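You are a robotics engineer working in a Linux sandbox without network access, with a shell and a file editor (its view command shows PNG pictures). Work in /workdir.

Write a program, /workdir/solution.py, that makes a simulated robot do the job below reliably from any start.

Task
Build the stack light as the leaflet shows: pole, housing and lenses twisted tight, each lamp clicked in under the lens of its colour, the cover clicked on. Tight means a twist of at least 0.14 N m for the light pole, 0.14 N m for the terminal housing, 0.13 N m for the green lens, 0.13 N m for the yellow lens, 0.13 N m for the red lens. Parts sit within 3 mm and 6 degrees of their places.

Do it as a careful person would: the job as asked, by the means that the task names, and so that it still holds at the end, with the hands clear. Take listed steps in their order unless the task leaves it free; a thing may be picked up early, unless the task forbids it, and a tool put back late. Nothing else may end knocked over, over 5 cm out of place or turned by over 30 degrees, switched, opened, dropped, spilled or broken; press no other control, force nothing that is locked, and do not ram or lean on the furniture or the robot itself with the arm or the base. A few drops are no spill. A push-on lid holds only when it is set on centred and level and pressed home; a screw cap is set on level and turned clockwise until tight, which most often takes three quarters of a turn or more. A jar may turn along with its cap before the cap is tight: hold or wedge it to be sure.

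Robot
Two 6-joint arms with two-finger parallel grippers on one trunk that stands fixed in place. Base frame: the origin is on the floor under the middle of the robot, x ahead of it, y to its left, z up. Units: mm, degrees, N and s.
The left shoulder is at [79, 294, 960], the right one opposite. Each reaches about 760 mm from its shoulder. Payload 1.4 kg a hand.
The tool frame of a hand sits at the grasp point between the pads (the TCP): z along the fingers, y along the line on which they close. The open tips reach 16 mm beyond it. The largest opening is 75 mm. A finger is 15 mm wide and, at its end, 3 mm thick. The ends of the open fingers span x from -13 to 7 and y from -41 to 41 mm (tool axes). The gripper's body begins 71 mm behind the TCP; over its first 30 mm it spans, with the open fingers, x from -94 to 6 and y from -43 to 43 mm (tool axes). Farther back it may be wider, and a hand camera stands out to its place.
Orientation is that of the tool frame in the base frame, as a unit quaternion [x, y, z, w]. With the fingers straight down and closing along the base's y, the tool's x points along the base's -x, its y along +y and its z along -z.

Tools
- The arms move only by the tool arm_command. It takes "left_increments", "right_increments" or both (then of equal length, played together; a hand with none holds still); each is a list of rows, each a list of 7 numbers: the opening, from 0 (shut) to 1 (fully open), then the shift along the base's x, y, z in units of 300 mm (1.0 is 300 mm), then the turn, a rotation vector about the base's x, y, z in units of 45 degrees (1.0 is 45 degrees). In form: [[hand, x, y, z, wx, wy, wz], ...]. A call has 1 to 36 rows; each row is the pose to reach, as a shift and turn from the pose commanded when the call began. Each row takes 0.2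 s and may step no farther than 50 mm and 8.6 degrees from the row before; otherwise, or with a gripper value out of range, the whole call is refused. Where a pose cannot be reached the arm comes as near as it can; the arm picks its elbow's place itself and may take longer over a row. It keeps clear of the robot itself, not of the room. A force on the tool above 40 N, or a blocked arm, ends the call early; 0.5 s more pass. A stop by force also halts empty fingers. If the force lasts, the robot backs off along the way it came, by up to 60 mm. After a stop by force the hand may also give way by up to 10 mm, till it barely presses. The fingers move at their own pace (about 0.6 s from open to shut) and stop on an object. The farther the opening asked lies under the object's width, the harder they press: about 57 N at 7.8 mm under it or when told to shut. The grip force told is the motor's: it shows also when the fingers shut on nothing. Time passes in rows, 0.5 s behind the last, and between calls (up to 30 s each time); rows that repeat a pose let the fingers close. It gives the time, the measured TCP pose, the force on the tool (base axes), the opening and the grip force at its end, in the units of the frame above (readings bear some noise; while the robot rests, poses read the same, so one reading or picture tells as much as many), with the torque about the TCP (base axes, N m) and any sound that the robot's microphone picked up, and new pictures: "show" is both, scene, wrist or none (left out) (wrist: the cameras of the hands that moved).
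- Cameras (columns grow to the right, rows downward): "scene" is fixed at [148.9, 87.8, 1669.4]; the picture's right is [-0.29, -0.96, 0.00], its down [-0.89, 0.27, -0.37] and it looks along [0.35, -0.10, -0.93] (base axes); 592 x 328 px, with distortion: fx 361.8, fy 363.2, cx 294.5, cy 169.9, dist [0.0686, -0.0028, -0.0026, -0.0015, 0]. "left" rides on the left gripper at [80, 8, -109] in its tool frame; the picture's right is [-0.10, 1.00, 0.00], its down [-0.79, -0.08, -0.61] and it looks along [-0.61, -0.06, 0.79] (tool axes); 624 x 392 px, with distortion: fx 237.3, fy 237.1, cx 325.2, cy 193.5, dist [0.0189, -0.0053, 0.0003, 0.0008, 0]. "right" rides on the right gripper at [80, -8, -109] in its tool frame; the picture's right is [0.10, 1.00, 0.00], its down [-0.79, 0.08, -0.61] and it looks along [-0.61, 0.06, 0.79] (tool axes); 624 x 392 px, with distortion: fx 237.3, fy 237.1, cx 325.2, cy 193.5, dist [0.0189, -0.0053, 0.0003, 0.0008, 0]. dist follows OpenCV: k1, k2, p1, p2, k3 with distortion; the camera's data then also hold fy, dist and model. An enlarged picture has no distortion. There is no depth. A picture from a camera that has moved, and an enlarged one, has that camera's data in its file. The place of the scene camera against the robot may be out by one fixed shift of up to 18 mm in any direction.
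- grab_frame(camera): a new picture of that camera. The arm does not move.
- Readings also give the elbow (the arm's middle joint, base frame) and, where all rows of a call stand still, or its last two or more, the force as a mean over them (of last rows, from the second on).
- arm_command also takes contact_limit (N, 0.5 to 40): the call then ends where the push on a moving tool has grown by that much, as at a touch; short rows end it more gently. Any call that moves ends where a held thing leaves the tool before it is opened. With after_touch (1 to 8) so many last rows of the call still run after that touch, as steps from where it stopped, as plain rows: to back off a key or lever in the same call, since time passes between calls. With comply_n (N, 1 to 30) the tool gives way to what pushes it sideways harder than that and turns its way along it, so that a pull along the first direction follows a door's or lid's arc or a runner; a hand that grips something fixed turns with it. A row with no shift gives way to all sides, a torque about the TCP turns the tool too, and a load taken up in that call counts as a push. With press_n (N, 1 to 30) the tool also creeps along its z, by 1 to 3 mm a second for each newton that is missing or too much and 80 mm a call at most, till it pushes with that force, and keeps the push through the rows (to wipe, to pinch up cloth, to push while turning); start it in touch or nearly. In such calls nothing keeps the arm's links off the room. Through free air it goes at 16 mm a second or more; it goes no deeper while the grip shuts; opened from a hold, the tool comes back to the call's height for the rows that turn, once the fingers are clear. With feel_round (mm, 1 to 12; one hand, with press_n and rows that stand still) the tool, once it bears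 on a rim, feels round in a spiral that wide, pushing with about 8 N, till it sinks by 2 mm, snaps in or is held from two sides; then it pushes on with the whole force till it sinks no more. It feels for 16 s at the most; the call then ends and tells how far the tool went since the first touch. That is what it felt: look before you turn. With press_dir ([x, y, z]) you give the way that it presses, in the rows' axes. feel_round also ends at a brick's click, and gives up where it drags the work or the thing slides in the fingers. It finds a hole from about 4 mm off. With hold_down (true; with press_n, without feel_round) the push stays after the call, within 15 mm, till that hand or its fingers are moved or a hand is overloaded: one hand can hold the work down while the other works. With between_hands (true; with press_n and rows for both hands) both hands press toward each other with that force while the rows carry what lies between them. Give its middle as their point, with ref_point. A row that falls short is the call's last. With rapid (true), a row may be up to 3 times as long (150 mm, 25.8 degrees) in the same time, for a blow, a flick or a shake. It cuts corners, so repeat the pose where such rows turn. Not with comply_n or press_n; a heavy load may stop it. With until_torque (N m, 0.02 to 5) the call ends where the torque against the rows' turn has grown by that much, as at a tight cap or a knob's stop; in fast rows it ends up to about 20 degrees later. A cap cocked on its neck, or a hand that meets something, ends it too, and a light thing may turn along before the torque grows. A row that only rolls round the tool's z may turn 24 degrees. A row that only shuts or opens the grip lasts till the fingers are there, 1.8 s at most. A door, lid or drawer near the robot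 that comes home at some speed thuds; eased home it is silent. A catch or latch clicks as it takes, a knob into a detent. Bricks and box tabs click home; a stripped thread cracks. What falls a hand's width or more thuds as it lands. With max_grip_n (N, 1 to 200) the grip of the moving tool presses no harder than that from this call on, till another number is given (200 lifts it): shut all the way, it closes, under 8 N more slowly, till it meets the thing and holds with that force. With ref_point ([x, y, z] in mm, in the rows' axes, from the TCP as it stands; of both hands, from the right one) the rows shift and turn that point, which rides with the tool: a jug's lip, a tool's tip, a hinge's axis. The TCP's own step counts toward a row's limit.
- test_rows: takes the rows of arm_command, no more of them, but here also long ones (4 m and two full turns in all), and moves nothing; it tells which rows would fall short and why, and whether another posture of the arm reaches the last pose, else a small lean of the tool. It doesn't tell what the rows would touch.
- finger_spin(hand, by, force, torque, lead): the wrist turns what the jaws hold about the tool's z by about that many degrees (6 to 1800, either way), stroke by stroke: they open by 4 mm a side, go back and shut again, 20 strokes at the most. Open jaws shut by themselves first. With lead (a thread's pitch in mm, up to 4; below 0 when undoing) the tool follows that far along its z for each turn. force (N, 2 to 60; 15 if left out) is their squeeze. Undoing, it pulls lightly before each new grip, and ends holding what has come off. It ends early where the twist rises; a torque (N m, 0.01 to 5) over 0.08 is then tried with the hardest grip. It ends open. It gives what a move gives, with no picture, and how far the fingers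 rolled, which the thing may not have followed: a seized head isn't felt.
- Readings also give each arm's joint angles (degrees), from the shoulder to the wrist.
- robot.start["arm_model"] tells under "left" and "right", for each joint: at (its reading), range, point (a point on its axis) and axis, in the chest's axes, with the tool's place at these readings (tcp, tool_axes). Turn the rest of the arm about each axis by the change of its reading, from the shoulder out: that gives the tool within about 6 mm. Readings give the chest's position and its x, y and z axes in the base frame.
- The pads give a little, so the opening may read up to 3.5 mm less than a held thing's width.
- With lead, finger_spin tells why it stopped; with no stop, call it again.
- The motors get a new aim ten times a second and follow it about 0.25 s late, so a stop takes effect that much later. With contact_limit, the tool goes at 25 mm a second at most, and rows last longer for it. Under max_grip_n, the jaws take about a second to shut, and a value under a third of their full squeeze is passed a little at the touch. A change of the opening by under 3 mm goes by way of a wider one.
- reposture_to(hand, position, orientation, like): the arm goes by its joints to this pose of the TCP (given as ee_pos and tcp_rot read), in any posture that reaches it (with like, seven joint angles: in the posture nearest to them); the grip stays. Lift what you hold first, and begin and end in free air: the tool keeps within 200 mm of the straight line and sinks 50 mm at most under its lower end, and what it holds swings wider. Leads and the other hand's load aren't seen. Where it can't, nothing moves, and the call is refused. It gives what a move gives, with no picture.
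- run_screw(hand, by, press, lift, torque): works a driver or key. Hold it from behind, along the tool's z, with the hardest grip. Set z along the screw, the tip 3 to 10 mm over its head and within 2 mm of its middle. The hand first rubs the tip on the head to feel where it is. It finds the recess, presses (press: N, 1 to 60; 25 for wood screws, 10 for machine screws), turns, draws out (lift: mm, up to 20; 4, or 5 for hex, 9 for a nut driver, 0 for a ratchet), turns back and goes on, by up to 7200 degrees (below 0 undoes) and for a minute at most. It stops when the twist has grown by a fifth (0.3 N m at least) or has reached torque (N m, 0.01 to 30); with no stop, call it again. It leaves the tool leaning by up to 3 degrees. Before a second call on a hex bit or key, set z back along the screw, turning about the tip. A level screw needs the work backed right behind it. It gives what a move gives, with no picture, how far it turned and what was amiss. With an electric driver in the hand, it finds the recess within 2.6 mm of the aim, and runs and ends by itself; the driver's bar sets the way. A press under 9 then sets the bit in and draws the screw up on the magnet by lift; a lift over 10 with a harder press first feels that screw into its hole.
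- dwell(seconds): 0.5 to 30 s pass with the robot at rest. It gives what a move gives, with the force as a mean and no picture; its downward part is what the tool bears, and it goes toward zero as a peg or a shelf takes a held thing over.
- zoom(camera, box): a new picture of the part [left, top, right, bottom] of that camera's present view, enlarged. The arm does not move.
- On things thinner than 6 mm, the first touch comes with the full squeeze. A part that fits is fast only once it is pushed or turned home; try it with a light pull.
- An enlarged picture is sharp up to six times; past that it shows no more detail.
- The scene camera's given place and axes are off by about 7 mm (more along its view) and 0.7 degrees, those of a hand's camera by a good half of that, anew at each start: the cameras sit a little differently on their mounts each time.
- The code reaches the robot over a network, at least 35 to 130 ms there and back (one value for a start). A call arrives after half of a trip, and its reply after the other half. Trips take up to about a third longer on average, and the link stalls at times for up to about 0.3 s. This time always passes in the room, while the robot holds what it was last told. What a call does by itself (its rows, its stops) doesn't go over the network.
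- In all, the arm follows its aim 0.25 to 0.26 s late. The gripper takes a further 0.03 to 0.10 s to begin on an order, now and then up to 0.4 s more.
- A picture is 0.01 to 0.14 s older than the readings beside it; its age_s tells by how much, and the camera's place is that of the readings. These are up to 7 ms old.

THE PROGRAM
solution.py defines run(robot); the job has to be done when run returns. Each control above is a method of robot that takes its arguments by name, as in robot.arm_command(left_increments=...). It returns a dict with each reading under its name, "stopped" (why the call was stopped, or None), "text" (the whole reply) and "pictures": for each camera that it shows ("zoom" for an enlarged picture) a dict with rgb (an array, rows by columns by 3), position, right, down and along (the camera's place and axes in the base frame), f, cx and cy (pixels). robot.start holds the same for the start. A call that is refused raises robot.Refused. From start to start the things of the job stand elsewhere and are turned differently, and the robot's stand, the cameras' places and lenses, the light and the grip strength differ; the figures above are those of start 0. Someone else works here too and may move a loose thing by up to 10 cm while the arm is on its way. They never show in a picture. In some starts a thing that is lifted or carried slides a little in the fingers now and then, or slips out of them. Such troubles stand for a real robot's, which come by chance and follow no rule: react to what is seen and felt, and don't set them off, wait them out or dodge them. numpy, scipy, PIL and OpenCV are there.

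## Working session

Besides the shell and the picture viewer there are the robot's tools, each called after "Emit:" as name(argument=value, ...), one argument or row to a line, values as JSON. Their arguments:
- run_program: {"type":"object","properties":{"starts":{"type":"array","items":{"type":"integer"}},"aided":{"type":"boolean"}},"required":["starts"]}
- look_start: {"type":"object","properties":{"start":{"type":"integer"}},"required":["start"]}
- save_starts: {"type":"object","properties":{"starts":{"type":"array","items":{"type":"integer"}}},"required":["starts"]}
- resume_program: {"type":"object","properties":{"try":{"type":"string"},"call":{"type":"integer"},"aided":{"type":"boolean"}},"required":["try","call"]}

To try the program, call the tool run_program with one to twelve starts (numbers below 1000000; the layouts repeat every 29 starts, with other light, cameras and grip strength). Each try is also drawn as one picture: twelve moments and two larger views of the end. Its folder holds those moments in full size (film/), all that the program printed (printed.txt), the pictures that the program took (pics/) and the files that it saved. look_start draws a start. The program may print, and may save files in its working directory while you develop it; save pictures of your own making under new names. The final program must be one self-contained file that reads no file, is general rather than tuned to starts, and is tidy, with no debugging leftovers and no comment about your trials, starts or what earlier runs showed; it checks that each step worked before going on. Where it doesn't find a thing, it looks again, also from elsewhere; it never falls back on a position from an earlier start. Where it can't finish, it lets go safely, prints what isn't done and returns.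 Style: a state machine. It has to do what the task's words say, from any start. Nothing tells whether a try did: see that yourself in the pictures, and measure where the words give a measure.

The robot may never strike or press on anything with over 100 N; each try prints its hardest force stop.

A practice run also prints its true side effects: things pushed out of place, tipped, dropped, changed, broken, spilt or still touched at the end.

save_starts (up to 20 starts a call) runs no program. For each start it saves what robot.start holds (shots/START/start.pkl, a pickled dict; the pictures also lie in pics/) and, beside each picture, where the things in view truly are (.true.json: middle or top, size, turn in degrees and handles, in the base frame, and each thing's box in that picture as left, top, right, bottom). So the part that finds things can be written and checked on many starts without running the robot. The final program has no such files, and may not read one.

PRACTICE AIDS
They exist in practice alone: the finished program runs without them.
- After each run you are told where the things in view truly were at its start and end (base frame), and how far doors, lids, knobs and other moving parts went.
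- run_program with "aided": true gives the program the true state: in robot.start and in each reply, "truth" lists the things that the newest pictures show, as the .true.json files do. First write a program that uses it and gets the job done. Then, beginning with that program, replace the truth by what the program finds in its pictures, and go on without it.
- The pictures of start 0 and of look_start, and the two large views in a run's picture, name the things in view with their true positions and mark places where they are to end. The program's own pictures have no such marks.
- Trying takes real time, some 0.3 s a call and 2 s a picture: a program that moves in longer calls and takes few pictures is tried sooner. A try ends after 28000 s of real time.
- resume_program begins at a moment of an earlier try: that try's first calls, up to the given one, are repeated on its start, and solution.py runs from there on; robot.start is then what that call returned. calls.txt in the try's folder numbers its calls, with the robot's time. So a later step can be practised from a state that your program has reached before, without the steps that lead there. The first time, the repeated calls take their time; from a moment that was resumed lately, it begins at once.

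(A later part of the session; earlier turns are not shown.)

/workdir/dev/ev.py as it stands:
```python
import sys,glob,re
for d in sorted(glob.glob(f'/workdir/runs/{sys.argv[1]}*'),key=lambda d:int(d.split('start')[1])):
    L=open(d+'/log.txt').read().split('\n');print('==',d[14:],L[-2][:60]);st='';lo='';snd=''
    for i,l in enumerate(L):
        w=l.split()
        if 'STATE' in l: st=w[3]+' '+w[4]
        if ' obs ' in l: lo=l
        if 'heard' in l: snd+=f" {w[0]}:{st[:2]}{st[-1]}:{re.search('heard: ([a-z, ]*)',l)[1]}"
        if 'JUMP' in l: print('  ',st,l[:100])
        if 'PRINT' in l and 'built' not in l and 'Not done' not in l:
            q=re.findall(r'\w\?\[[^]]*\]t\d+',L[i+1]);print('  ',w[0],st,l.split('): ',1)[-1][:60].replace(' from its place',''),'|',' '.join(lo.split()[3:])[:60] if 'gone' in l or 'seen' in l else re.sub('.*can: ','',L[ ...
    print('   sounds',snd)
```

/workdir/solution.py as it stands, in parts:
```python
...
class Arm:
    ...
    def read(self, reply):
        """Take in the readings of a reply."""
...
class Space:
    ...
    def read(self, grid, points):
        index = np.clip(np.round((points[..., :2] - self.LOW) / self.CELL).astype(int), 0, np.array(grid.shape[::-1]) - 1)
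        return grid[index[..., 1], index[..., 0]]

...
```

```bash
cd /workdir && cat final.sh && ./final.sh && wc -l solution.py && python3 -c "import ast;ast.parse(open('solution.py').read())" && grep -n "trace\|open(" solution.py | head; python3 dev/ev.py 037 | head -60
```

```text
#!/bin/bash
cd /workdir; python3 - <<'P'
import glob,re
s=''.join(open(f).read() for f in sorted(glob.glob('src/[a-y]_*.py')))
s=s.replace('def trace(*args): pass\n\n\n','')
s=re.sub(r'(?m)^ *trace\(.*\n','',s)
assert 'trace' not in s
open('solution.py','w').write(s)
P
python3 -m py_compile solution.py; wc -l solution.py
2087 solution.py
2087 solution.py
== 037_start1022 782 1652s real 1474.39 cpu 133.91
   102 twist P the green lens is gone | left x1.0 F0.40 P0.78 g0.93 G0.00 r1.00 C0.90
   twist H 256 562s JUMP terminal housing 0.78 0.9 [ 0.06  0.17  0.07 -0.01 -0.02  0.  ]
   sounds  383:seg:snap 492:pry:snap 677:ser:snap 773:seC:snap
== 037_start1023 789 1564s real 1403.56 cpu 112.11
   sounds  405:prg:snap 516:sey:snap 655:ser:snap 781:seC:snap
== 037_start1024 727 1470s real 1323.51 cpu 108.93
   set_on H 195 405s JUMP terminal housing 0.61 0.96 [-1.1  -0.08  1.63  0.05  0.   -0.02]
   sounds  378:prg:snap 464:pry:snap 583:ser:snap 720:prC:snap
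== 037_start1025 722 1431s real 1285.38 cpu 105.79
   set_down r 566 1129s JUMP red lamp 0.73 1.0 [-0.45  0.02  1.46 -0.02  0.01  0.02]
   sounds  381:seg:snap 463:sey:snap 602:ser:snap 714:seC:snap
== 037_start1026 740 1439s real 1295.22 cpu 106.59
   sounds  374:prg:snap 519:pry:snap 643:ser:snap 732:seC:snap
== 037_start1027 755 1516s real 1334.86 cpu 103.12
   sounds  350:prg:snap 527:sey:snap 638:ser:snap 747:seC:snap
== 037_start1028 840 1694s real 1535.93 cpu 125.32
   sounds  374:seg:snap 521:pry:snap 637:ser:snap 832:seC:snap
== 037_start1029 763 1548s real 1359.8 cpu 113.92
   sounds  416:prg:snap 526:sey:snap 638:prr:snap 755:seC:snap
== 037_start1030 705 1478s real 1300.69 cpu 108.57
   sounds  372:seg:snap 503:pry:snap 594:ser:snap 698:prC:snap
== 037_start1031 767 1521s real 1322.86 cpu 108.82
   sounds  368:prg:snap 534:pry:snap 653:ser:snap 759:seC:snap
== 037_start1032 751 1546s real 1386.37 cpu 122.5
   78 pick P stopped in row 10 (left hand): the held thing left the tool; | 
   set_on Y 583 1218s JUMP yellow lens 0.2 0.98 [ 5.09  0.1  11.64  0.   -0.01 -0.  ]
   sounds  441:seg:snap 564:sey:snap 652:ser:snap 744:prC:snap
== 037_start1033 709 1454s real 1309.81 cpu 112.77
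   twist H 245 496s JUMP terminal housing 0.57 0.72 [ 0.19 -0.09  0.69  0.01  0.02  0.  ]
   twist H 246 496s JUMP terminal housing 0.51 0.7 [-0.95  0.15 -1.4   0.   -0.01  0.  ]
   set_on r 576 1198s JUMP red lamp 0.77 0.89 [-0.42  0.05  1.39 -0.02 -0.01  0.01]
   sounds  372:seg:snap 484:pry:snap 595:prr:snap 701:prC:snap
```

Emit:
run_program(
  starts=[1034,1035,1036,1037,1038,1039,1040,1041,1042,1043,1044,1045],
)

```text
start 1034: the program ran to its end; ended at 1469 s after 710 calls; force stops 0; side effects: none; picture: runs/038_start1034/film.png
truly, at the start (base frame, mm): light foot middle [593.0, 49.0, 754.0], turned -55.0 degrees; light pole middle [484.0, 65.0, 769.0], turned -46.0 degrees; terminal housing middle [398.0, -93.0, 760.0], turned -30.0 degrees; green lamp insert middle [380.0, -23.0, 757.0], turned -19.0 degrees; green lens middle [556.0, -144.0, 766.0], turned 147.0 degrees; yellow lamp insert middle [558.0, -37.0, 757.0], turned 81.0 degrees; yellow lens middle [381.0, 181.0, 766.0], turned 151.0 degrees; red lamp insert middle [505.0, -114.0, 757.0], turned -157.0 degrees; red lens middle [439.0, 109.0, 766.0], turned -147.0 degrees; top cover middle [467.0, 0.0, 747.0], turned 130.0 degrees; guard post middle [222.0, 249.0, 755.0], turned -45.0 degrees; lamp holder middle [488.0, -184.0, 747.0], turned -45.0 degrees; guard post middle [169.0, 292.0, 755.0], turned -45.0 degrees; guard post middle [117.0, 336.0, 755.0], turned -45.0 degrees; stack light leaflet middle [646.0, 287.0, 873.0], turned -43.0 degrees
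truly, at the end (base frame, mm): light foot middle [295.0, 115.0, 754.0], turned 173.0 degrees; terminal housing middle [295.0, 115.0, 830.0], turned -112.0 degrees; green lens middle [295.0, 115.0, 871.0], turned 8.0 degrees; yellow lens middle [295.0, 115.0, 917.0], turned 17.0 degrees; red lens middle [295.0, 115.0, 963.0], turned 88.0 degrees; top cover middle [295.0, 115.0, 991.0], turned 129.0 degrees; guard post middle [222.0, 249.0, 755.0], turned -45.0 degrees; guard post middle [169.0, 292.0, 755.0], turned -45.0 degrees; guard post middle [117.0, 336.0, 755.0], turned -45.0 degrees; lamp holder middle [488.0, -184.0, 747.0], turned -45.0 degrees; stack light leaflet middle [646.0, 287.0, 873.0], turned -43.0 degrees
The stack light is built.

start 1035: the program ran to its end; ended at 1713 s after 831 calls; force stops 0; side effects: none; picture: runs/038_start1035/film.png
truly, at the start (base frame, mm): light foot middle [533.0, 51.0, 754.0], turned -132.0 degrees; light pole middle [398.0, 199.0, 769.0], turned 8.0 degrees; terminal housing middle [559.0, 186.0, 760.0], turned -153.0 degrees; green lamp insert middle [677.0, -92.0, 757.0], turned -158.0 degrees; green lens middle [441.0, -249.0, 766.0], turned 169.0 degrees; yellow lamp insert middle [604.0, -62.0, 757.0], turned 145.0 degrees; yellow lens middle [540.0, 294.0, 766.0], turned 13.0 degrees; red lamp insert middle [524.0, -125.0, 757.0], turned -75.0 degrees; red lens middle [688.0, 11.0, 766.0], turned 17.0 degrees; top cover middle [659.0, 180.0, 747.0], turned -102.0 degrees; lamp holder middle [465.0, -125.0, 747.0], turned -90.0 degrees; guard post middle [582.0, 369.0, 755.0], turned -90.0 degrees
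truly, at the end (base frame, mm): light foot middle [416.0, 308.0, 754.0], turned 160.0 degrees; light pole middle [416.0, 308.0, 790.0], turned -72.0 degrees; terminal housing middle [416.0, 308.0, 830.0], turned 126.0 degrees; green lens middle [416.0, 308.0, 871.0], turned 52.0 degrees; yellow lens middle [416.0, 308.0, 917.0], turned 151.0 degrees; red lens middle [416.0, 308.0, 963.0], turned -156.0 degrees; top cover middle [416.0, 308.0, 991.0], turned -90.0 degrees; guard post middle [582.0, 369.0, 755.0], turned -90.0 degrees; guard post middle [576.0, 437.0, 755.0], turned -90.0 degrees; guard post middle [570.0, 505.0, 755.0], turned -90.0 degrees; lamp holder middle [465.0, -125.0, 747.0], turned -90.0 degrees
The stack light is built.

start 1036: the program ran to its end; ended at 1429 s after 712 calls; force stops 0; side effects: none; picture: runs/038_start1036/film.png
truly, at the start (base frame, mm): light foot middle [699.0, -31.0, 754.0], turned -120.0 degrees; light pole middle [529.0, 92.0, 769.0], turned 35.0 degrees; terminal housing middle [412.0, 233.0, 760.0], turned 129.0 degrees; green lamp insert middle [469.0, 90.0, 757.0], turned -161.0 degrees; green lens middle [314.0, 35.0, 766.0], turned 175.0 degrees; yellow lamp insert middle [517.0, 144.0, 757.0], turned -112.0 degrees; yellow lens middle [362.0, 153.0, 766.0], turned 164.0 degrees; red lamp insert middle [217.0, 118.0, 757.0], turned -175.0 degrees; red lens middle [601.0, 31.0, 766.0], turned 174.0 degrees; top cover middle [413.0, -12.0, 747.0], turned -177.0 degrees; guard post middle [222.0, 319.0, 755.0], turned -45.0 degrees; lamp holder middle [488.0, -113.0, 747.0], turned -45.0 degrees; guard post middle [169.0, 363.0, 755.0], turned -45.0 degrees; guard post middle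 [117.0, 407.0, 755.0], turned -45.0 degrees; stack light leaflet middle [604.0, 373.0, 873.0], turned -53.0 degrees
truly, at the end (base frame, mm): light foot middle [336.0, 289.0, 754.0], turned 174.0 degrees; light pole middle [336.0, 289.0, 790.0], turned -74.0 degrees; terminal housing middle [336.0, 289.0, 830.0], turned 45.0 degrees; green lens middle [336.0, 289.0, 871.0], turned 54.0 degrees; yellow lens middle [336.0, 289.0, 917.0], turned 49.0 degrees; red lens middle [336.0, 289.0, 963.0], turned 84.0 degrees; top cover middle [336.0, 289.0, 991.0], turned -137.0 degrees; guard post middle [222.0, 319.0, 755.0], turned -45.0 degrees; guard post middle [169.0, 363.0, 755.0], turned -45.0 degrees; stack light leaflet middle [604.0, 373.0, 873.0], turned -53.0 degrees; guard post middle [117.0, 407.0, 755.0], turned -45.0 degrees; lamp holder middle [488.0, -113.0, 747.0], turned -45.0 degrees
The stack light is built.

start 1037: the program ran to its end; ended at 1527 s after 746 calls; force stops 0; side effects: none; picture: runs/038_start1037/film.png
truly, at the start (base frame, mm): light foot middle [297.0, 71.0, 754.0], turned -47.0 degrees; light pole middle [396.0, 265.0, 769.0], turned 151.0 degrees; terminal housing middle [393.0, 166.0, 760.0], turned -118.0 degrees; green lamp insert middle [687.0, 20.0, 757.0], turned 98.0 degrees; green lens middle [655.0, -80.0, 766.0], turned -59.0 degrees; yellow lamp insert middle [307.0, -59.0, 757.0], turned -38.0 degrees; yellow lens middle [434.0, 92.0, 766.0], turned -73.0 degrees; red lamp insert middle [544.0, -37.0, 757.0], turned 42.0 degrees; red lens middle [529.0, 73.0, 766.0], turned -133.0 degrees; top cover middle [307.0, 338.0, 747.0], turned -46.0 degrees; lamp holder middle [453.0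, -78.0, 747.0], turned -45.0 degrees; guard post middle [186.0, 355.0, 755.0], turned -45.0 degrees; guard post middle [134.0, 398.0, 755.0], turned -45.0 degrees; stack light leaflet middle [579.0, 349.0, 873.0], turned -60.0 degrees; guard post middle [82.0, 442.0, 755.0], turned -45.0 degrees
truly, at the end (base frame, mm): light foot middle [297.0, 66.0, 754.0], turned -146.0 degrees; light pole middle [297.0, 66.0, 790.0], turned 2.0 degrees; terminal housing middle [297.0, 66.0, 830.0], turned 128.0 degrees; green lens middle [297.0, 66.0, 871.0], turned 173.0 degrees; yellow lens middle [297.0, 66.0, 917.0], turned 132.0 degrees; red lens middle [297.0, 66.0, 963.0], turned 95.0 degrees; top cover middle [297.0, 66.0, 991.0], turned -134.0 degrees; stack light leaflet middle [579.0, 349.0, 873.0], turned -60.0 degrees; guard post middle [134.0, 398.0, 755.0], turned -45.0 degrees; guard post middle [82.0, 442.0, 755.0], turned -45.0 degrees; lamp holder middle [453.0, -78.0, 747.0], turned -45.0 degrees
The stack light is built.

start 1038: the program ran to its end; ended at 1500 s after 731 calls; force stops 0; side effects: none; picture: runs/038_start1038/film.png
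truly, at the start (base frame, mm): light foot middle [579.0, -66.0, 754.0], turned -129.0 degrees; light pole middle [340.0, 111.0, 769.0], turned 157.0 degrees; terminal housing middle [444.0, -23.0, 760.0], turned 69.0 degrees; green lamp insert middle [549.0, 14.0, 757.0], turned 177.0 degrees; green lens middle [711.0, -190.0, 766.0], turned -137.0 degrees; yellow lamp insert middle [318.0, -18.0, 757.0], turned -34.0 degrees; yellow lens middle [420.0, 232.0, 766.0], turned -54.0 degrees; red lamp insert middle [482.0, 180.0, 757.0], turned -29.0 degrees; red lens middle [375.0, -132.0, 766.0], turned -30.0 degrees; top cover middle [268.0, 178.0, 747.0], turned -116.0 degrees; guard post middle [222.0, 249.0, 755.0], turned -45.0 degrees; guard post middle [169.0, 292.0, 755.0], turned -45.0 degrees; lamp holder middle [488.0, -184.0, 747.0], turned -45.0 degrees; guard post middle [117.0, 336.0, 755.0], turned -45.0 degrees; stack light leaflet middle [735.0, 195.0, 873.0], turned -45.0 degrees
truly, at the end (base frame, mm): light foot middle [387.0, 349.0, 754.0], turned 146.0 degrees; light pole middle [387.0, 349.0, 790.0], turned 95.0 degrees; terminal housing middle [387.0, 349.0, 830.0], turned 24.0 degrees; green lens middle [387.0, 349.0, 871.0], turned 142.0 degrees; yellow lens middle [387.0, 349.0, 917.0], turned -173.0 degrees; red lens middle [387.0, 349.0, 963.0], turned -82.0 degrees; top cover middle [387.0, 349.0, 991.0], turned -41.0 degrees; guard post middle [222.0, 249.0, 755.0], turned -45.0 degrees; guard post middle [169.0, 292.0, 755.0], turned -45.0 degrees; guard post middle [117.0, 336.0, 755.0], turned -45.0 degrees; lamp holder middle [488.0, -184.0, 747.0], turned -45.0 degrees
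The stack light is built.

start 1039: the program ran to its end; ended at 1390 s after 702 calls; force stops 0; side effects: none; picture: runs/038_start1039/film.png
truly, at the start (base frame, mm): light foot middle [491.0, 85.0, 754.0], turned 48.0 degrees; light pole middle [291.0, 114.0, 769.0], turned 12.0 degrees; terminal housing middle [355.0, 41.0, 760.0], turned -158.0 degrees; green lamp insert middle [496.0, -50.0, 757.0], turned -122.0 degrees; green lens middle [573.0, -30.0, 766.0], turned -57.0 degrees; yellow lamp insert middle [435.0, -130.0, 757.0], turned 172.0 degrees; yellow lens middle [317.0, 370.0, 766.0], turned 31.0 degrees; red lamp insert middle [347.0, -65.0, 757.0], turned -157.0 degrees; red lens middle [627.0, 57.0, 766.0], turned 26.0 degrees; top cover middle [401.0, 135.0, 747.0], turned -146.0 degrees; lamp holder middle [453.0, -78.0, 747.0], turned -45.0 degrees; guard post middle [186.0, 355.0, 755.0], turned -45.0 degrees; guard post middle [134.0, 398.0, 755.0], turned -45.0 degrees; stack light leaflet middle [671.0, 252.0, 873.0], turned -50.0 degrees; guard post middle [82.0, 442.0, 755.0], turned -45.0 degrees
truly, at the end (base frame, mm): light foot middle [346.0, 215.0, 754.0], turned -55.0 degrees; light pole middle [346.0, 215.0, 790.0], turned -67.0 degrees; terminal housing middle [346.0, 215.0, 830.0], turned 133.0 degrees; green lens middle [346.0, 215.0, 871.0], turned 157.0 degrees; yellow lens middle [346.0, 215.0, 917.0], turned -164.0 degrees; red lens middle [346.0, 215.0, 963.0], turned -81.0 degrees; top cover middle [346.0, 215.0, 991.0], turned -165.0 degrees; guard post middle [186.0, 355.0, 755.0], turned -45.0 degrees; guard post middle [134.0, 398.0, 755.0], turned -45.0 degrees; guard post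 middle [82.0, 442.0, 755.0], turned -45.0 degrees; stack light leaflet middle [671.0, 252.0, 873.0], turned -50.0 degrees; lamp holder middle [453.0, -78.0, 747.0], turned -45.0 degrees
The stack light is built.

start 1040: the program ran to its end; ended at 1748 s after 834 calls; force stops 0; side effects: none; picture: runs/038_start1040/film.png
truly, at the start (base frame, mm): light foot middle [474.0, 60.0, 754.0], turned -63.0 degrees; light pole middle [492.0, 179.0, 769.0], turned -75.0 degrees; terminal housing middle [397.0, 137.0, 760.0], turned -122.0 degrees; green lamp insert middle [338.0, 102.0, 757.0], turned 65.0 degrees; green lens middle [555.0, 124.0, 766.0], turned 135.0 degrees; yellow lamp insert middle [609.0, -25.0, 757.0], turned -116.0 degrees; yellow lens middle [388.0, -61.0, 766.0], turned -34.0 degrees; red lamp insert middle [398.0, -186.0, 757.0], turned 63.0 degrees; red lens middle [524.0, -84.0, 766.0], turned -178.0 degrees; top cover middle [318.0, 179.0, 747.0], turned 42.0 degrees; guard post middle [222.0, 249.0, 755.0], turned -45.0 degrees; guard post middle [169.0, 292.0, 755.0], turned -45.0 degrees; guard post middle [117.0, 336.0, 755.0], turned -45.0 degrees; stack light leaflet middle [693.0, 187.0, 873.0], turned -46.0 degrees; lamp holder middle [488.0, -184.0, 747.0], turned -45.0 degrees
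truly, at the end (base frame, mm): light foot middle [389.0, 365.0, 754.0], turned -130.0 degrees; light pole middle [390.0, 365.0, 790.0], turned 144.0 degrees; terminal housing middle [390.0, 365.0, 830.0], turned -177.0 degrees; green lens middle [390.0, 365.0, 871.0], turned -29.0 degrees; yellow lens middle [390.0, 365.0, 917.0], turned -115.0 degrees; red lens middle [390.0, 365.0, 963.0], turned 118.0 degrees; top cover middle [390.0, 365.0, 991.0], turned 90.0 degrees; guard post middle [222.0, 249.0, 755.0], turned -45.0 degrees; guard post middle [169.0, 292.0, 755.0], turned -45.0 degrees; guard post middle [117.0, 336.0, 755.0], turned -45.0 degrees; lamp holder middle [488.0, -184.0, 747.0], turned -45.0 degrees
set_down (light foot): no free way was found
The stack light is built.

start 1041: the program ran to its end; ended at 1393 s after 711 calls; force stops 0; side effects: none; picture: runs/038_start1041/film.png
truly, at the start (base frame, mm): light foot middle [489.0, 70.0, 754.0], turned -46.0 degrees; light pole middle [521.0, -63.0, 769.0], turned -147.0 degrees; terminal housing middle [350.0, -29.0, 760.0], turned -13.0 degrees; green lamp insert middle [380.0, 69.0, 757.0], turned -176.0 degrees; green lens middle [567.0, 10.0, 766.0], turned -173.0 degrees; yellow lamp insert middle [693.0, -72.0, 757.0], turned 80.0 degrees; yellow lens middle [398.0, 146.0, 766.0], turned 79.0 degrees; red lamp insert middle [409.0, 26.0, 757.0], turned -176.0 degrees; red lens middle [670.0, 56.0, 766.0], turned -133.0 degrees; top cover middle [352.0, 248.0, 747.0], turned -117.0 degrees; guard post middle [222.0, 319.0, 755.0], turned -45.0 degrees; guard post middle [169.0, 363.0, 755.0], turned -45.0 degrees; stack light leaflet middle [637.0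, 339.0, 873.0], turned -50.0 degrees; lamp holder middle [488.0, -113.0, 747.0], turned -45.0 degrees; guard post middle [117.0, 407.0, 755.0], turned -45.0 degrees; door middle [263.0, -899.0, 999.0], turned to 0.0 degrees (shut 0.0, open 100.0)
truly, at the end (base frame, mm): light foot middle [297.0, 118.0, 754.0], turned -178.0 degrees; light pole middle [297.0, 118.0, 790.0], turned 43.0 degrees; terminal housing middle [297.0, 118.0, 830.0], turned -100.0 degrees; green lens middle [297.0, 118.0, 871.0], turned 12.0 degrees; yellow lens middle [297.0, 118.0, 917.0], turned -87.0 degrees; red lens middle [297.0, 118.0, 963.0], turned 128.0 degrees; top cover middle [297.0, 118.0, 991.0], turned -144.0 degrees; guard post middle [222.0, 319.0, 755.0], turned -45.0 degrees; guard post middle [169.0, 363.0, 755.0], turned -45.0 degrees; guard post middle [117.0, 407.0, 755.0], turned -45.0 degrees; stack light leaflet middle [637.0, 339.0, 873.0], turned -50.0 degrees; lamp holder middle [488.0, -113.0, 747.0], turned -45.0 degrees
truly, parts that move: door turns from 0 (shut) to 100 (open) degrees: 0 at the start, 0 to 0 on the way, 0 at the end
The stack light is built.

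start 1042: the program ran to its end; ended at 1628 s after 777 calls; force stops 0; side effects: none; picture: runs/038_start1042/film.png
truly, at the start (base frame, mm): light foot middle [634.0, -64.0, 754.0], turned -31.0 degrees; light pole middle [410.0, 87.0, 769.0], turned -14.0 degrees; terminal housing middle [442.0, -14.0, 760.0], turned -44.0 degrees; green lamp insert middle [310.0, 73.0, 757.0], turned 168.0 degrees; green lens middle [548.0, -138.0, 766.0], turned 22.0 degrees; yellow lamp insert middle [470.0, -234.0, 757.0], turned -176.0 degrees; yellow lens middle [346.0, 144.0, 766.0], turned 120.0 degrees; red lamp insert middle [503.0, 116.0, 757.0], turned 94.0 degrees; red lens middle [438.0, 173.0, 766.0], turned -14.0 degrees; top cover middle [246.0, 104.0, 747.0], turned -121.0 degrees; lamp holder middle [417.0, -113.0, 747.0], turned -45.0 degrees; guard post middle [151.0, 319.0, 755.0], turned -45.0 degrees; stack light leaflet middle [662.0, 214.0, 873.0], turned -39.0 degrees
truly, at the end (base frame, mm): light foot middle [340.0, 372.0, 754.0], turned -73.0 degrees; light pole middle [340.0, 372.0, 790.0], turned -81.0 degrees; terminal housing middle [340.0, 372.0, 830.0], turned -83.0 degrees; green lens middle [340.0, 372.0, 871.0], turned -67.0 degrees; yellow lens middle [340.0, 372.0, 917.0], turned 23.0 degrees; red lens middle [340.0, 372.0, 963.0], turned -84.0 degrees; top cover middle [340.0, 372.0, 991.0], turned -179.0 degrees; lamp holder middle [417.0, -113.0, 747.0], turned -45.0 degrees; stack light leaflet middle [662.0, 214.0, 873.0], turned -39.0 degrees
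The stack light is built.

start 1043: the program ran to its end; ended at 1796 s after 899 calls; force stops 0; side effects: none; picture: runs/038_start1043/film.png
truly, at the start (base frame, mm): light foot middle [350.0, 61.0, 754.0], turned -126.0 degrees; light pole middle [378.0, 176.0, 769.0], turned 122.0 degrees; terminal housing middle [338.0, -94.0, 760.0], turned 24.0 degrees; green lamp insert middle [463.0, -24.0, 757.0], turned -84.0 degrees; green lens middle [566.0, -129.0, 766.0], turned 126.0 degrees; yellow lamp insert middle [417.0, -152.0, 757.0], turned -133.0 degrees; yellow lens middle [403.0, -235.0, 766.0], turned -98.0 degrees; red lamp insert middle [730.0, -109.0, 757.0], turned 82.0 degrees; red lens middle [677.0, 23.0, 766.0], turned -102.0 degrees; top cover middle [552.0, 134.0, 747.0], turned -2.0 degrees; guard post middle [257.0, 213.0, 755.0], turned -45.0 degrees; guard post middle [205.0, 257.0, 755.0], turned -45.0 degrees; guard post middle [152.0, 301.0, 755.0], turned -45.0 degrees; lamp holder middle [523.0, -219.0, 747.0], turned -45.0 degrees; stack light leaflet middle [681.0, 252.0, 873.0], turned -43.0 degrees
truly, at the end (base frame, mm): light foot middle [296.0, 90.0, 754.0], turned 122.0 degrees; light pole middle [296.0, 90.0, 790.0], turned -5.0 degrees; terminal housing middle [296.0, 90.0, 830.0], turned -58.0 degrees; green lens middle [296.0, 90.0, 871.0], turned -24.0 degrees; yellow lens middle [296.0, 90.0, 917.0], turned 123.0 degrees; red lens middle [296.0, 90.0, 963.0], turned 101.0 degrees; top cover middle [296.0, 90.0, 991.0], turned -13.0 degrees; guard post middle [205.0, 257.0, 755.0], turned -45.0 degrees; guard post middle [257.0, 213.0, 755.0], turned -45.0 degrees; guard post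 middle [152.0, 301.0, 755.0], turned -45.0 degrees; lamp holder middle [523.0, -219.0, 747.0], turned -45.0 degrees; bench guard leaflet middle [215.0, 696.0, 873.0], turned -45.0 degrees; stack light leaflet middle [681.0, 252.0, 873.0], turned -43.0 degrees
pick (light foot): the fingers missed the part
pick (light foot): the fingers missed the part
pick (light foot): stopped in row 4 (left hand): the held thing left the tool; the commanded pose is now the measured one
pick (light foot): the fingers missed the part
pick (light foot): stopped in row 5 (left hand): the held thing left the tool; the commanded pose is now the measured one
pick (light foot): stopped in row 5 (left hand): the held thing left the tool; the commanded pose is now the measured one
The stack light is built.

start 1044: the program ran to its end; ended at 1413 s after 708 calls; force stops 0; side effects: none; picture: runs/038_start1044/film.png
truly, at the start (base frame, mm): light foot middle [333.0, 150.0, 754.0], turned -127.0 degrees; light pole middle [416.0, 37.0, 769.0], turned 146.0 degrees; terminal housing middle [272.0, 39.0, 760.0], turned 48.0 degrees; green lamp insert middle [599.0, 5.0, 757.0], turned -161.0 degrees; green lens middle [633.0, -168.0, 766.0], turned -116.0 degrees; yellow lamp insert middle [511.0, 44.0, 757.0], turned 166.0 degrees; yellow lens middle [357.0, -22.0, 766.0], turned 17.0 degrees; red lamp insert middle [610.0, 109.0, 757.0], turned -72.0 degrees; red lens middle [522.0, -34.0, 766.0], turned -120.0 degrees; top cover middle [371.0, 268.0, 747.0], turned 165.0 degrees; guard post middle [222.0, 319.0, 755.0], turned -45.0 degrees; guard post middle [169.0, 363.0, 755.0], turned -45.0 degrees; lamp holder middle [488.0, -113.0, 747.0], turned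 -45.0 degrees; stack light leaflet middle [719.0, 280.0, 873.0], turned -44.0 degrees
truly, at the end (base frame, mm): light foot middle [331.0, 152.0, 754.0], turned 131.0 degrees; terminal housing middle [331.0, 152.0, 830.0], turned -16.0 degrees; green lens middle [331.0, 152.0, 871.0], turned 63.0 degrees; yellow lens middle [331.0, 152.0, 917.0], turned -105.0 degrees; red lens middle [331.0, 152.0, 963.0], turned 133.0 degrees; top cover middle [331.0, 152.0, 991.0], turned 142.0 degrees; guard post middle [222.0, 319.0, 755.0], turned -45.0 degrees; guard post middle [169.0, 363.0, 755.0], turned -45.0 degrees; guard post middle [117.0, 407.0, 755.0], turned -45.0 degrees; lamp holder middle [488.0, -113.0, 747.0], turned -45.0 degrees
The stack light is built.

start 1045: the program ran to its end; ended at 1636 s after 795 calls; force stops 0; side effects: none; picture: runs/038_start1045/film.png
truly, at the start (base frame, mm): light foot middle [525.0, 235.0, 754.0], turned -31.0 degrees; light pole middle [685.0, 162.0, 769.0], turned -52.0 degrees; terminal housing middle [387.0, 97.0, 760.0], turned 49.0 degrees; green lamp insert middle [533.0, 94.0, 757.0], turned -31.0 degrees; green lens middle [536.0, -185.0, 766.0], turned -18.0 degrees; yellow lamp insert middle [602.0, -62.0, 757.0], turned -36.0 degrees; yellow lens middle [491.0, 52.0, 766.0], turned 74.0 degrees; red lamp insert middle [360.0, 219.0, 757.0], turned 59.0 degrees; red lens middle [564.0, -15.0, 766.0], turned 157.0 degrees; top cover middle [429.0, 347.0, 747.0], turned 117.0 degrees; guard post middle [292.0, 319.0, 755.0], turned -45.0 degrees; guard post middle [240.0, 363.0, 755.0], turned -45.0 degrees; lamp holder middle [559.0, -113.0, 747.0], turned -45.0 degrees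; guard post middle [188.0, 407.0, 755.0], turned -45.0 degrees
truly, at the end (base frame, mm): light foot middle [287.0, 116.0, 754.0], turned 168.0 degrees; light pole middle [287.0, 116.0, 790.0], turned 164.0 degrees; terminal housing middle [287.0, 116.0, 830.0], turned -54.0 degrees; green lens middle [287.0, 116.0, 871.0], turned -158.0 degrees; yellow lens middle [287.0, 116.0, 917.0], turned -76.0 degrees; red lens middle [287.0, 116.0, 963.0], turned 58.0 degrees; top cover middle [287.0, 116.0, 991.0], turned 71.0 degrees; guard post middle [292.0, 319.0, 755.0], turned -45.0 degrees; guard post middle [240.0, 363.0, 755.0], turned -45.0 degrees; guard post middle [188.0, 407.0, 755.0], turned -45.0 degrees
The stack light is built.
```

View /workdir/runs/038_start1043/film.png

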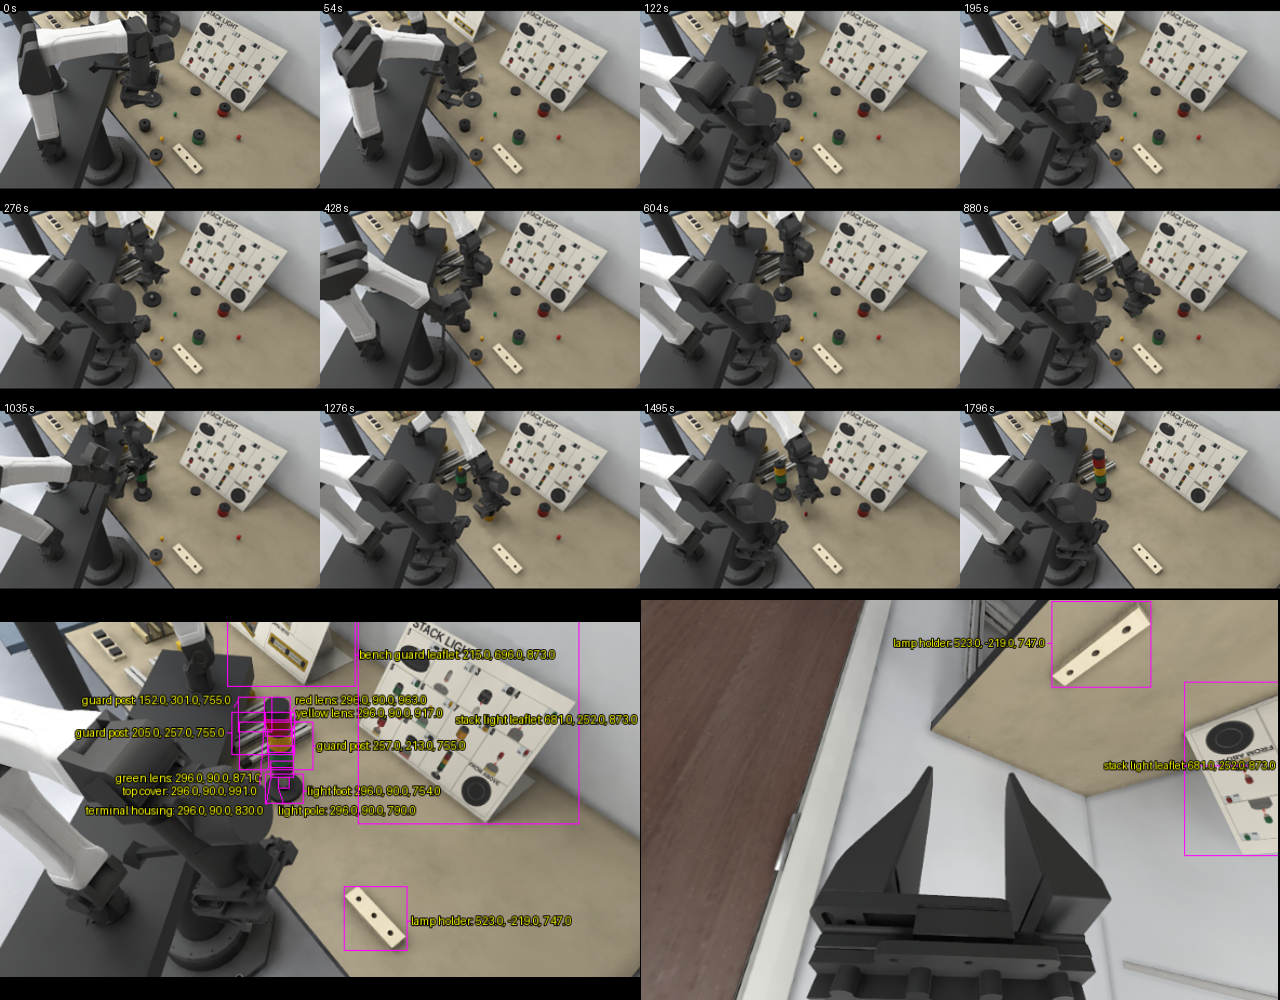

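```bash
cd /workdir && cp solution.py dev/final038.py && head -c 600 runs/038_start1043/calls.txt; echo; grep -n "left the tool" runs/038_start1043/calls.txt | cut -c1-200; ls runs/038_start1043/pics | head -150 | grep png | tr '\n' ' '; cat dev/p.py; wc -l src/*.py
```

```text
1 3.5 s arm_command
2 6.7 s arm_command
3 10.9 s arm_command
4 11.0 s grab_frame
5 14.8 s arm_command
6 14.9 s grab_frame
7 17.2 s arm_command
8 17.3 s grab_frame
9 20.1 s arm_command
10 20.2 s grab_frame
11 24.8 s arm_command
12 24.9 s grab_frame
13 27.6 s arm_command
14 27.7 s grab_frame
15 30.9 s arm_command
16 31.0 s grab_frame
17 33.6 s arm_command
18 33.7 s grab_frame
19 36.2 s arm_command
20 36.3 s grab_frame
21 40.5 s arm_command
22 40.6 s grab_frame
23 44.5 s arm_command
24 44.5 s grab_frame
25 46.8 s arm_command
26 46.9 s grab_frame
27 49.7 s arm_command
28 49.8 s grab_frame
29 54.4 
000_left.png 000_right.png 000_scene.png 005_left.png 008_left.png 010_left.png 013_left.png 015_left.png 018_left.png 020_left.png 023_left.png 025_left.png 028_right.png 030_right.png 033_right.png 035_right.png 038_right.png 040_right.png 043_right.png 045_right.png 047_right.png 050_left.png 051_zoom.png 053_zoom.png 056_zoom.png 062_left.png 063_zoom.png 065_zoom.png 068_zoom.png 074_left.png 075_zoom.png 077_zoom.png 081_zoom.png 091_left.png 095_right.png 098_left.png 099_zoom.png 103_left.png 104_zoom.png 106_zoom.png 108_zoom.png 114_left.png 115_zoom.png 117_zoom.png 119_zoom.png 130_left.png 132_right.png 135_left.png 136_zoom.png 139_left.png 140_zoom.png 143_zoom.png 145_zoom.png 155_left.png 159_right.png 161_left.png 162_zoom.png 166_left.png 167_zoom.png 169_zoom.png 172_zoom.png 177_left.png 178_zoom.png 180_left.png 185_zoom.png 188_left.png 189_zoom.png 191_left.png 192_zoom.png 194_zoom.png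 198_zoom.png 202_left.png 203_zoom.png 205_right.png 207_zoom.png from u import *
run,a,b,n=sys.argv[1],*map(int,sys.argv[2:5]);ims=[]
for f in sorted(glob.glob(f'/workdir/runs/{run}/pics/*.png'),key=lambda f:int(f.split('/')[-1].split('_')[0])):
    k=f.split('/')[-1][:-4]
    if a<=int(k.split('_')[0])<=b:
        im=cv2.resize(cv2.imread(f)[::-1,::-1],(1500//n,int(1500//n*.628)),interpolation=cv2.INTER_AREA);cv2.putText(im,k,(3,14),0,.5,(0,0,255),2);ims.append(im)
print(len(ims));sheet(ims,n,rgb=False)
   170 src/a_geom.py
   317 src/b_vision.py
   300 src/c_arm.py
    98 src/d_fit.py
   389 src/e_rig.py
    57 src/f_space.py
   327 src/g_plan.py
   446 src/h_job.py
  2104 total
```

```bash
cd /workdir/dev && python3 p.py 038_start1043 50 146 5; sed -n 29,200p ../runs/038_start1043/calls.txt | awk '{printf "%s:%s:%s ", $1,$2,substr($4,1,3)}'; cat ../runs/038_start1043/printed.txt
```

```text
32
29:54.4:arm 30:54.5:gra 31:57.2:arm 32:57.2:gra 33:60.5:arm 34:60.6:gra 35:62.8:arm 36:63.0:gra 37:65.2:arm 38:65.3:gra 39:96.8:arm 40:96.9:gra 41:97.2:zoo 42:99.8:arm 43:99.9:zoo 44:102.0:arm 45:102.2:zoo 46:104.2:arm 47:106.0:arm 48:108.6:arm 49:110.4:arm 50:110.5:gra 51:110.8:zoo 52:113.4:arm 53:113.5:zoo 54:115.6:arm 55:115.8:zoo 56:117.9:arm 57:119.7:arm 58:122.3:arm 59:124.1:arm 60:124.2:gra 61:124.6:zoo 62:127.2:arm 63:127.2:zoo 64:129.4:arm 65:133.0:arm 66:133.1:zoo 67:134.9:arm 68:136.3:arm 69:137.1:rep 70:137.9:rep 71:139.1:arm 72:140.7:arm 73:143.7:arm 74:143.8:gra 75:153.9:arm 76:158.8:arm 77:158.8:gra 78:163.5:arm 79:163.6:gra 80:163.9:zoo 81:170.3:arm 82:172.5:arm 83:172.6:gra 84:172.9:zoo 85:175.4:arm 86:175.5:zoo 87:177.8:arm 88:177.9:zoo 89:179.8:arm 90:181.4:arm 91:184.0:arm 92:186.0:arm 93:186.1:gra 94:186.4:zoo 95:188.9:arm 96:189.0:zoo 97:191.2:arm 98:191.3:zoo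 99:193.2:arm 100:194.8:arm 101:195.6:rep 102:196.4:rep 103:197.6:arm 104:199.2:arm 105:202.9:arm 106:206.8:arm 107:206.9:gra 108:215.3:arm 109:215.4:gra 110:218.7:arm 111:218.8:gra 112:219.1:zoo 113:225.2:arm 114:227.4:arm 115:227.5:gra 116:227.8:zoo 117:230.3:arm 118:230.4:zoo 119:232.6:arm 120:232.7:zoo 121:234.6:arm 122:236.1:arm 123:236.9:rep 124:237.7:rep 125:238.9:arm 126:240.5:arm 127:244.1:arm 128:247.9:arm 129:248.0:gra 130:255.3:arm 131:260.7:arm 132:260.9:gra 133:266.0:arm 134:266.1:gra 135:266.3:zoo 136:273.9:arm 137:275.9:arm 138:276.0:gra 139:276.3:zoo 140:278.9:arm 141:279.0:zoo 142:281.4:arm 143:285.0:arm 144:285.1:zoo 145:286.8:arm 146:289.4:arm 147:291.4:arm 148:291.5:gra 149:292.0:zoo 150:294.9:arm 151:295.0:gra 152:298.7:arm 153:299.9:arm 154:301.5:arm 155:304.1:arm 156:304.2:zoo 157:306.9:arm 158:307.0:gra 159:307.4:zoo 160:314.3:arm 161:314.4:gra 162:314.8:zoo 163:317.0:arm 164:317.1:zoo 165:319.9:arm 166:323.7:arm 167:323.8:zoo 168:325.8:arm 169:328.4:arm 170:331.0:arm 171:331.1:gra 172:331.6:zoo 173:337.1:arm 174:337.2:gra 175:340.4:arm 176:340.5:zoo 177:340.9:zoo 178:344.7:arm 179:344.8:zoo 180:345.2:zoo 181:349.1:arm 182:352.7:arm 183:356.3:arm 184:359.9:arm 185:359.9:zoo 186:360.4:zoo 187:364.2:arm 188:367.8:arm 189:367.9:zoo 190:368.4:zoo 191:371.4:arm 192:373.8:arm 193:373.9:zoo 194:374.3:zoo 195:375.7:arm 196:377.3:arm 197:379.9:arm 198:382.5:arm 199:387.3:arm 200:387.4:gra pick (light foot): the fingers missed the part
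pick (light foot): the fingers missed the part
pick (light foot): stopped in row 4 (left hand): the held thing left the tool; the commanded pose is now the measured one
pick (light foot): the fingers missed the part
pick (light foot): stopped in row 5 (left hand): the held thing left the tool; the commanded pose is now the measured one
pick (light foot): stopped in row 5 (left hand): the held thing left the tool; the commanded pose is now the measured one
The stack light is built.
```

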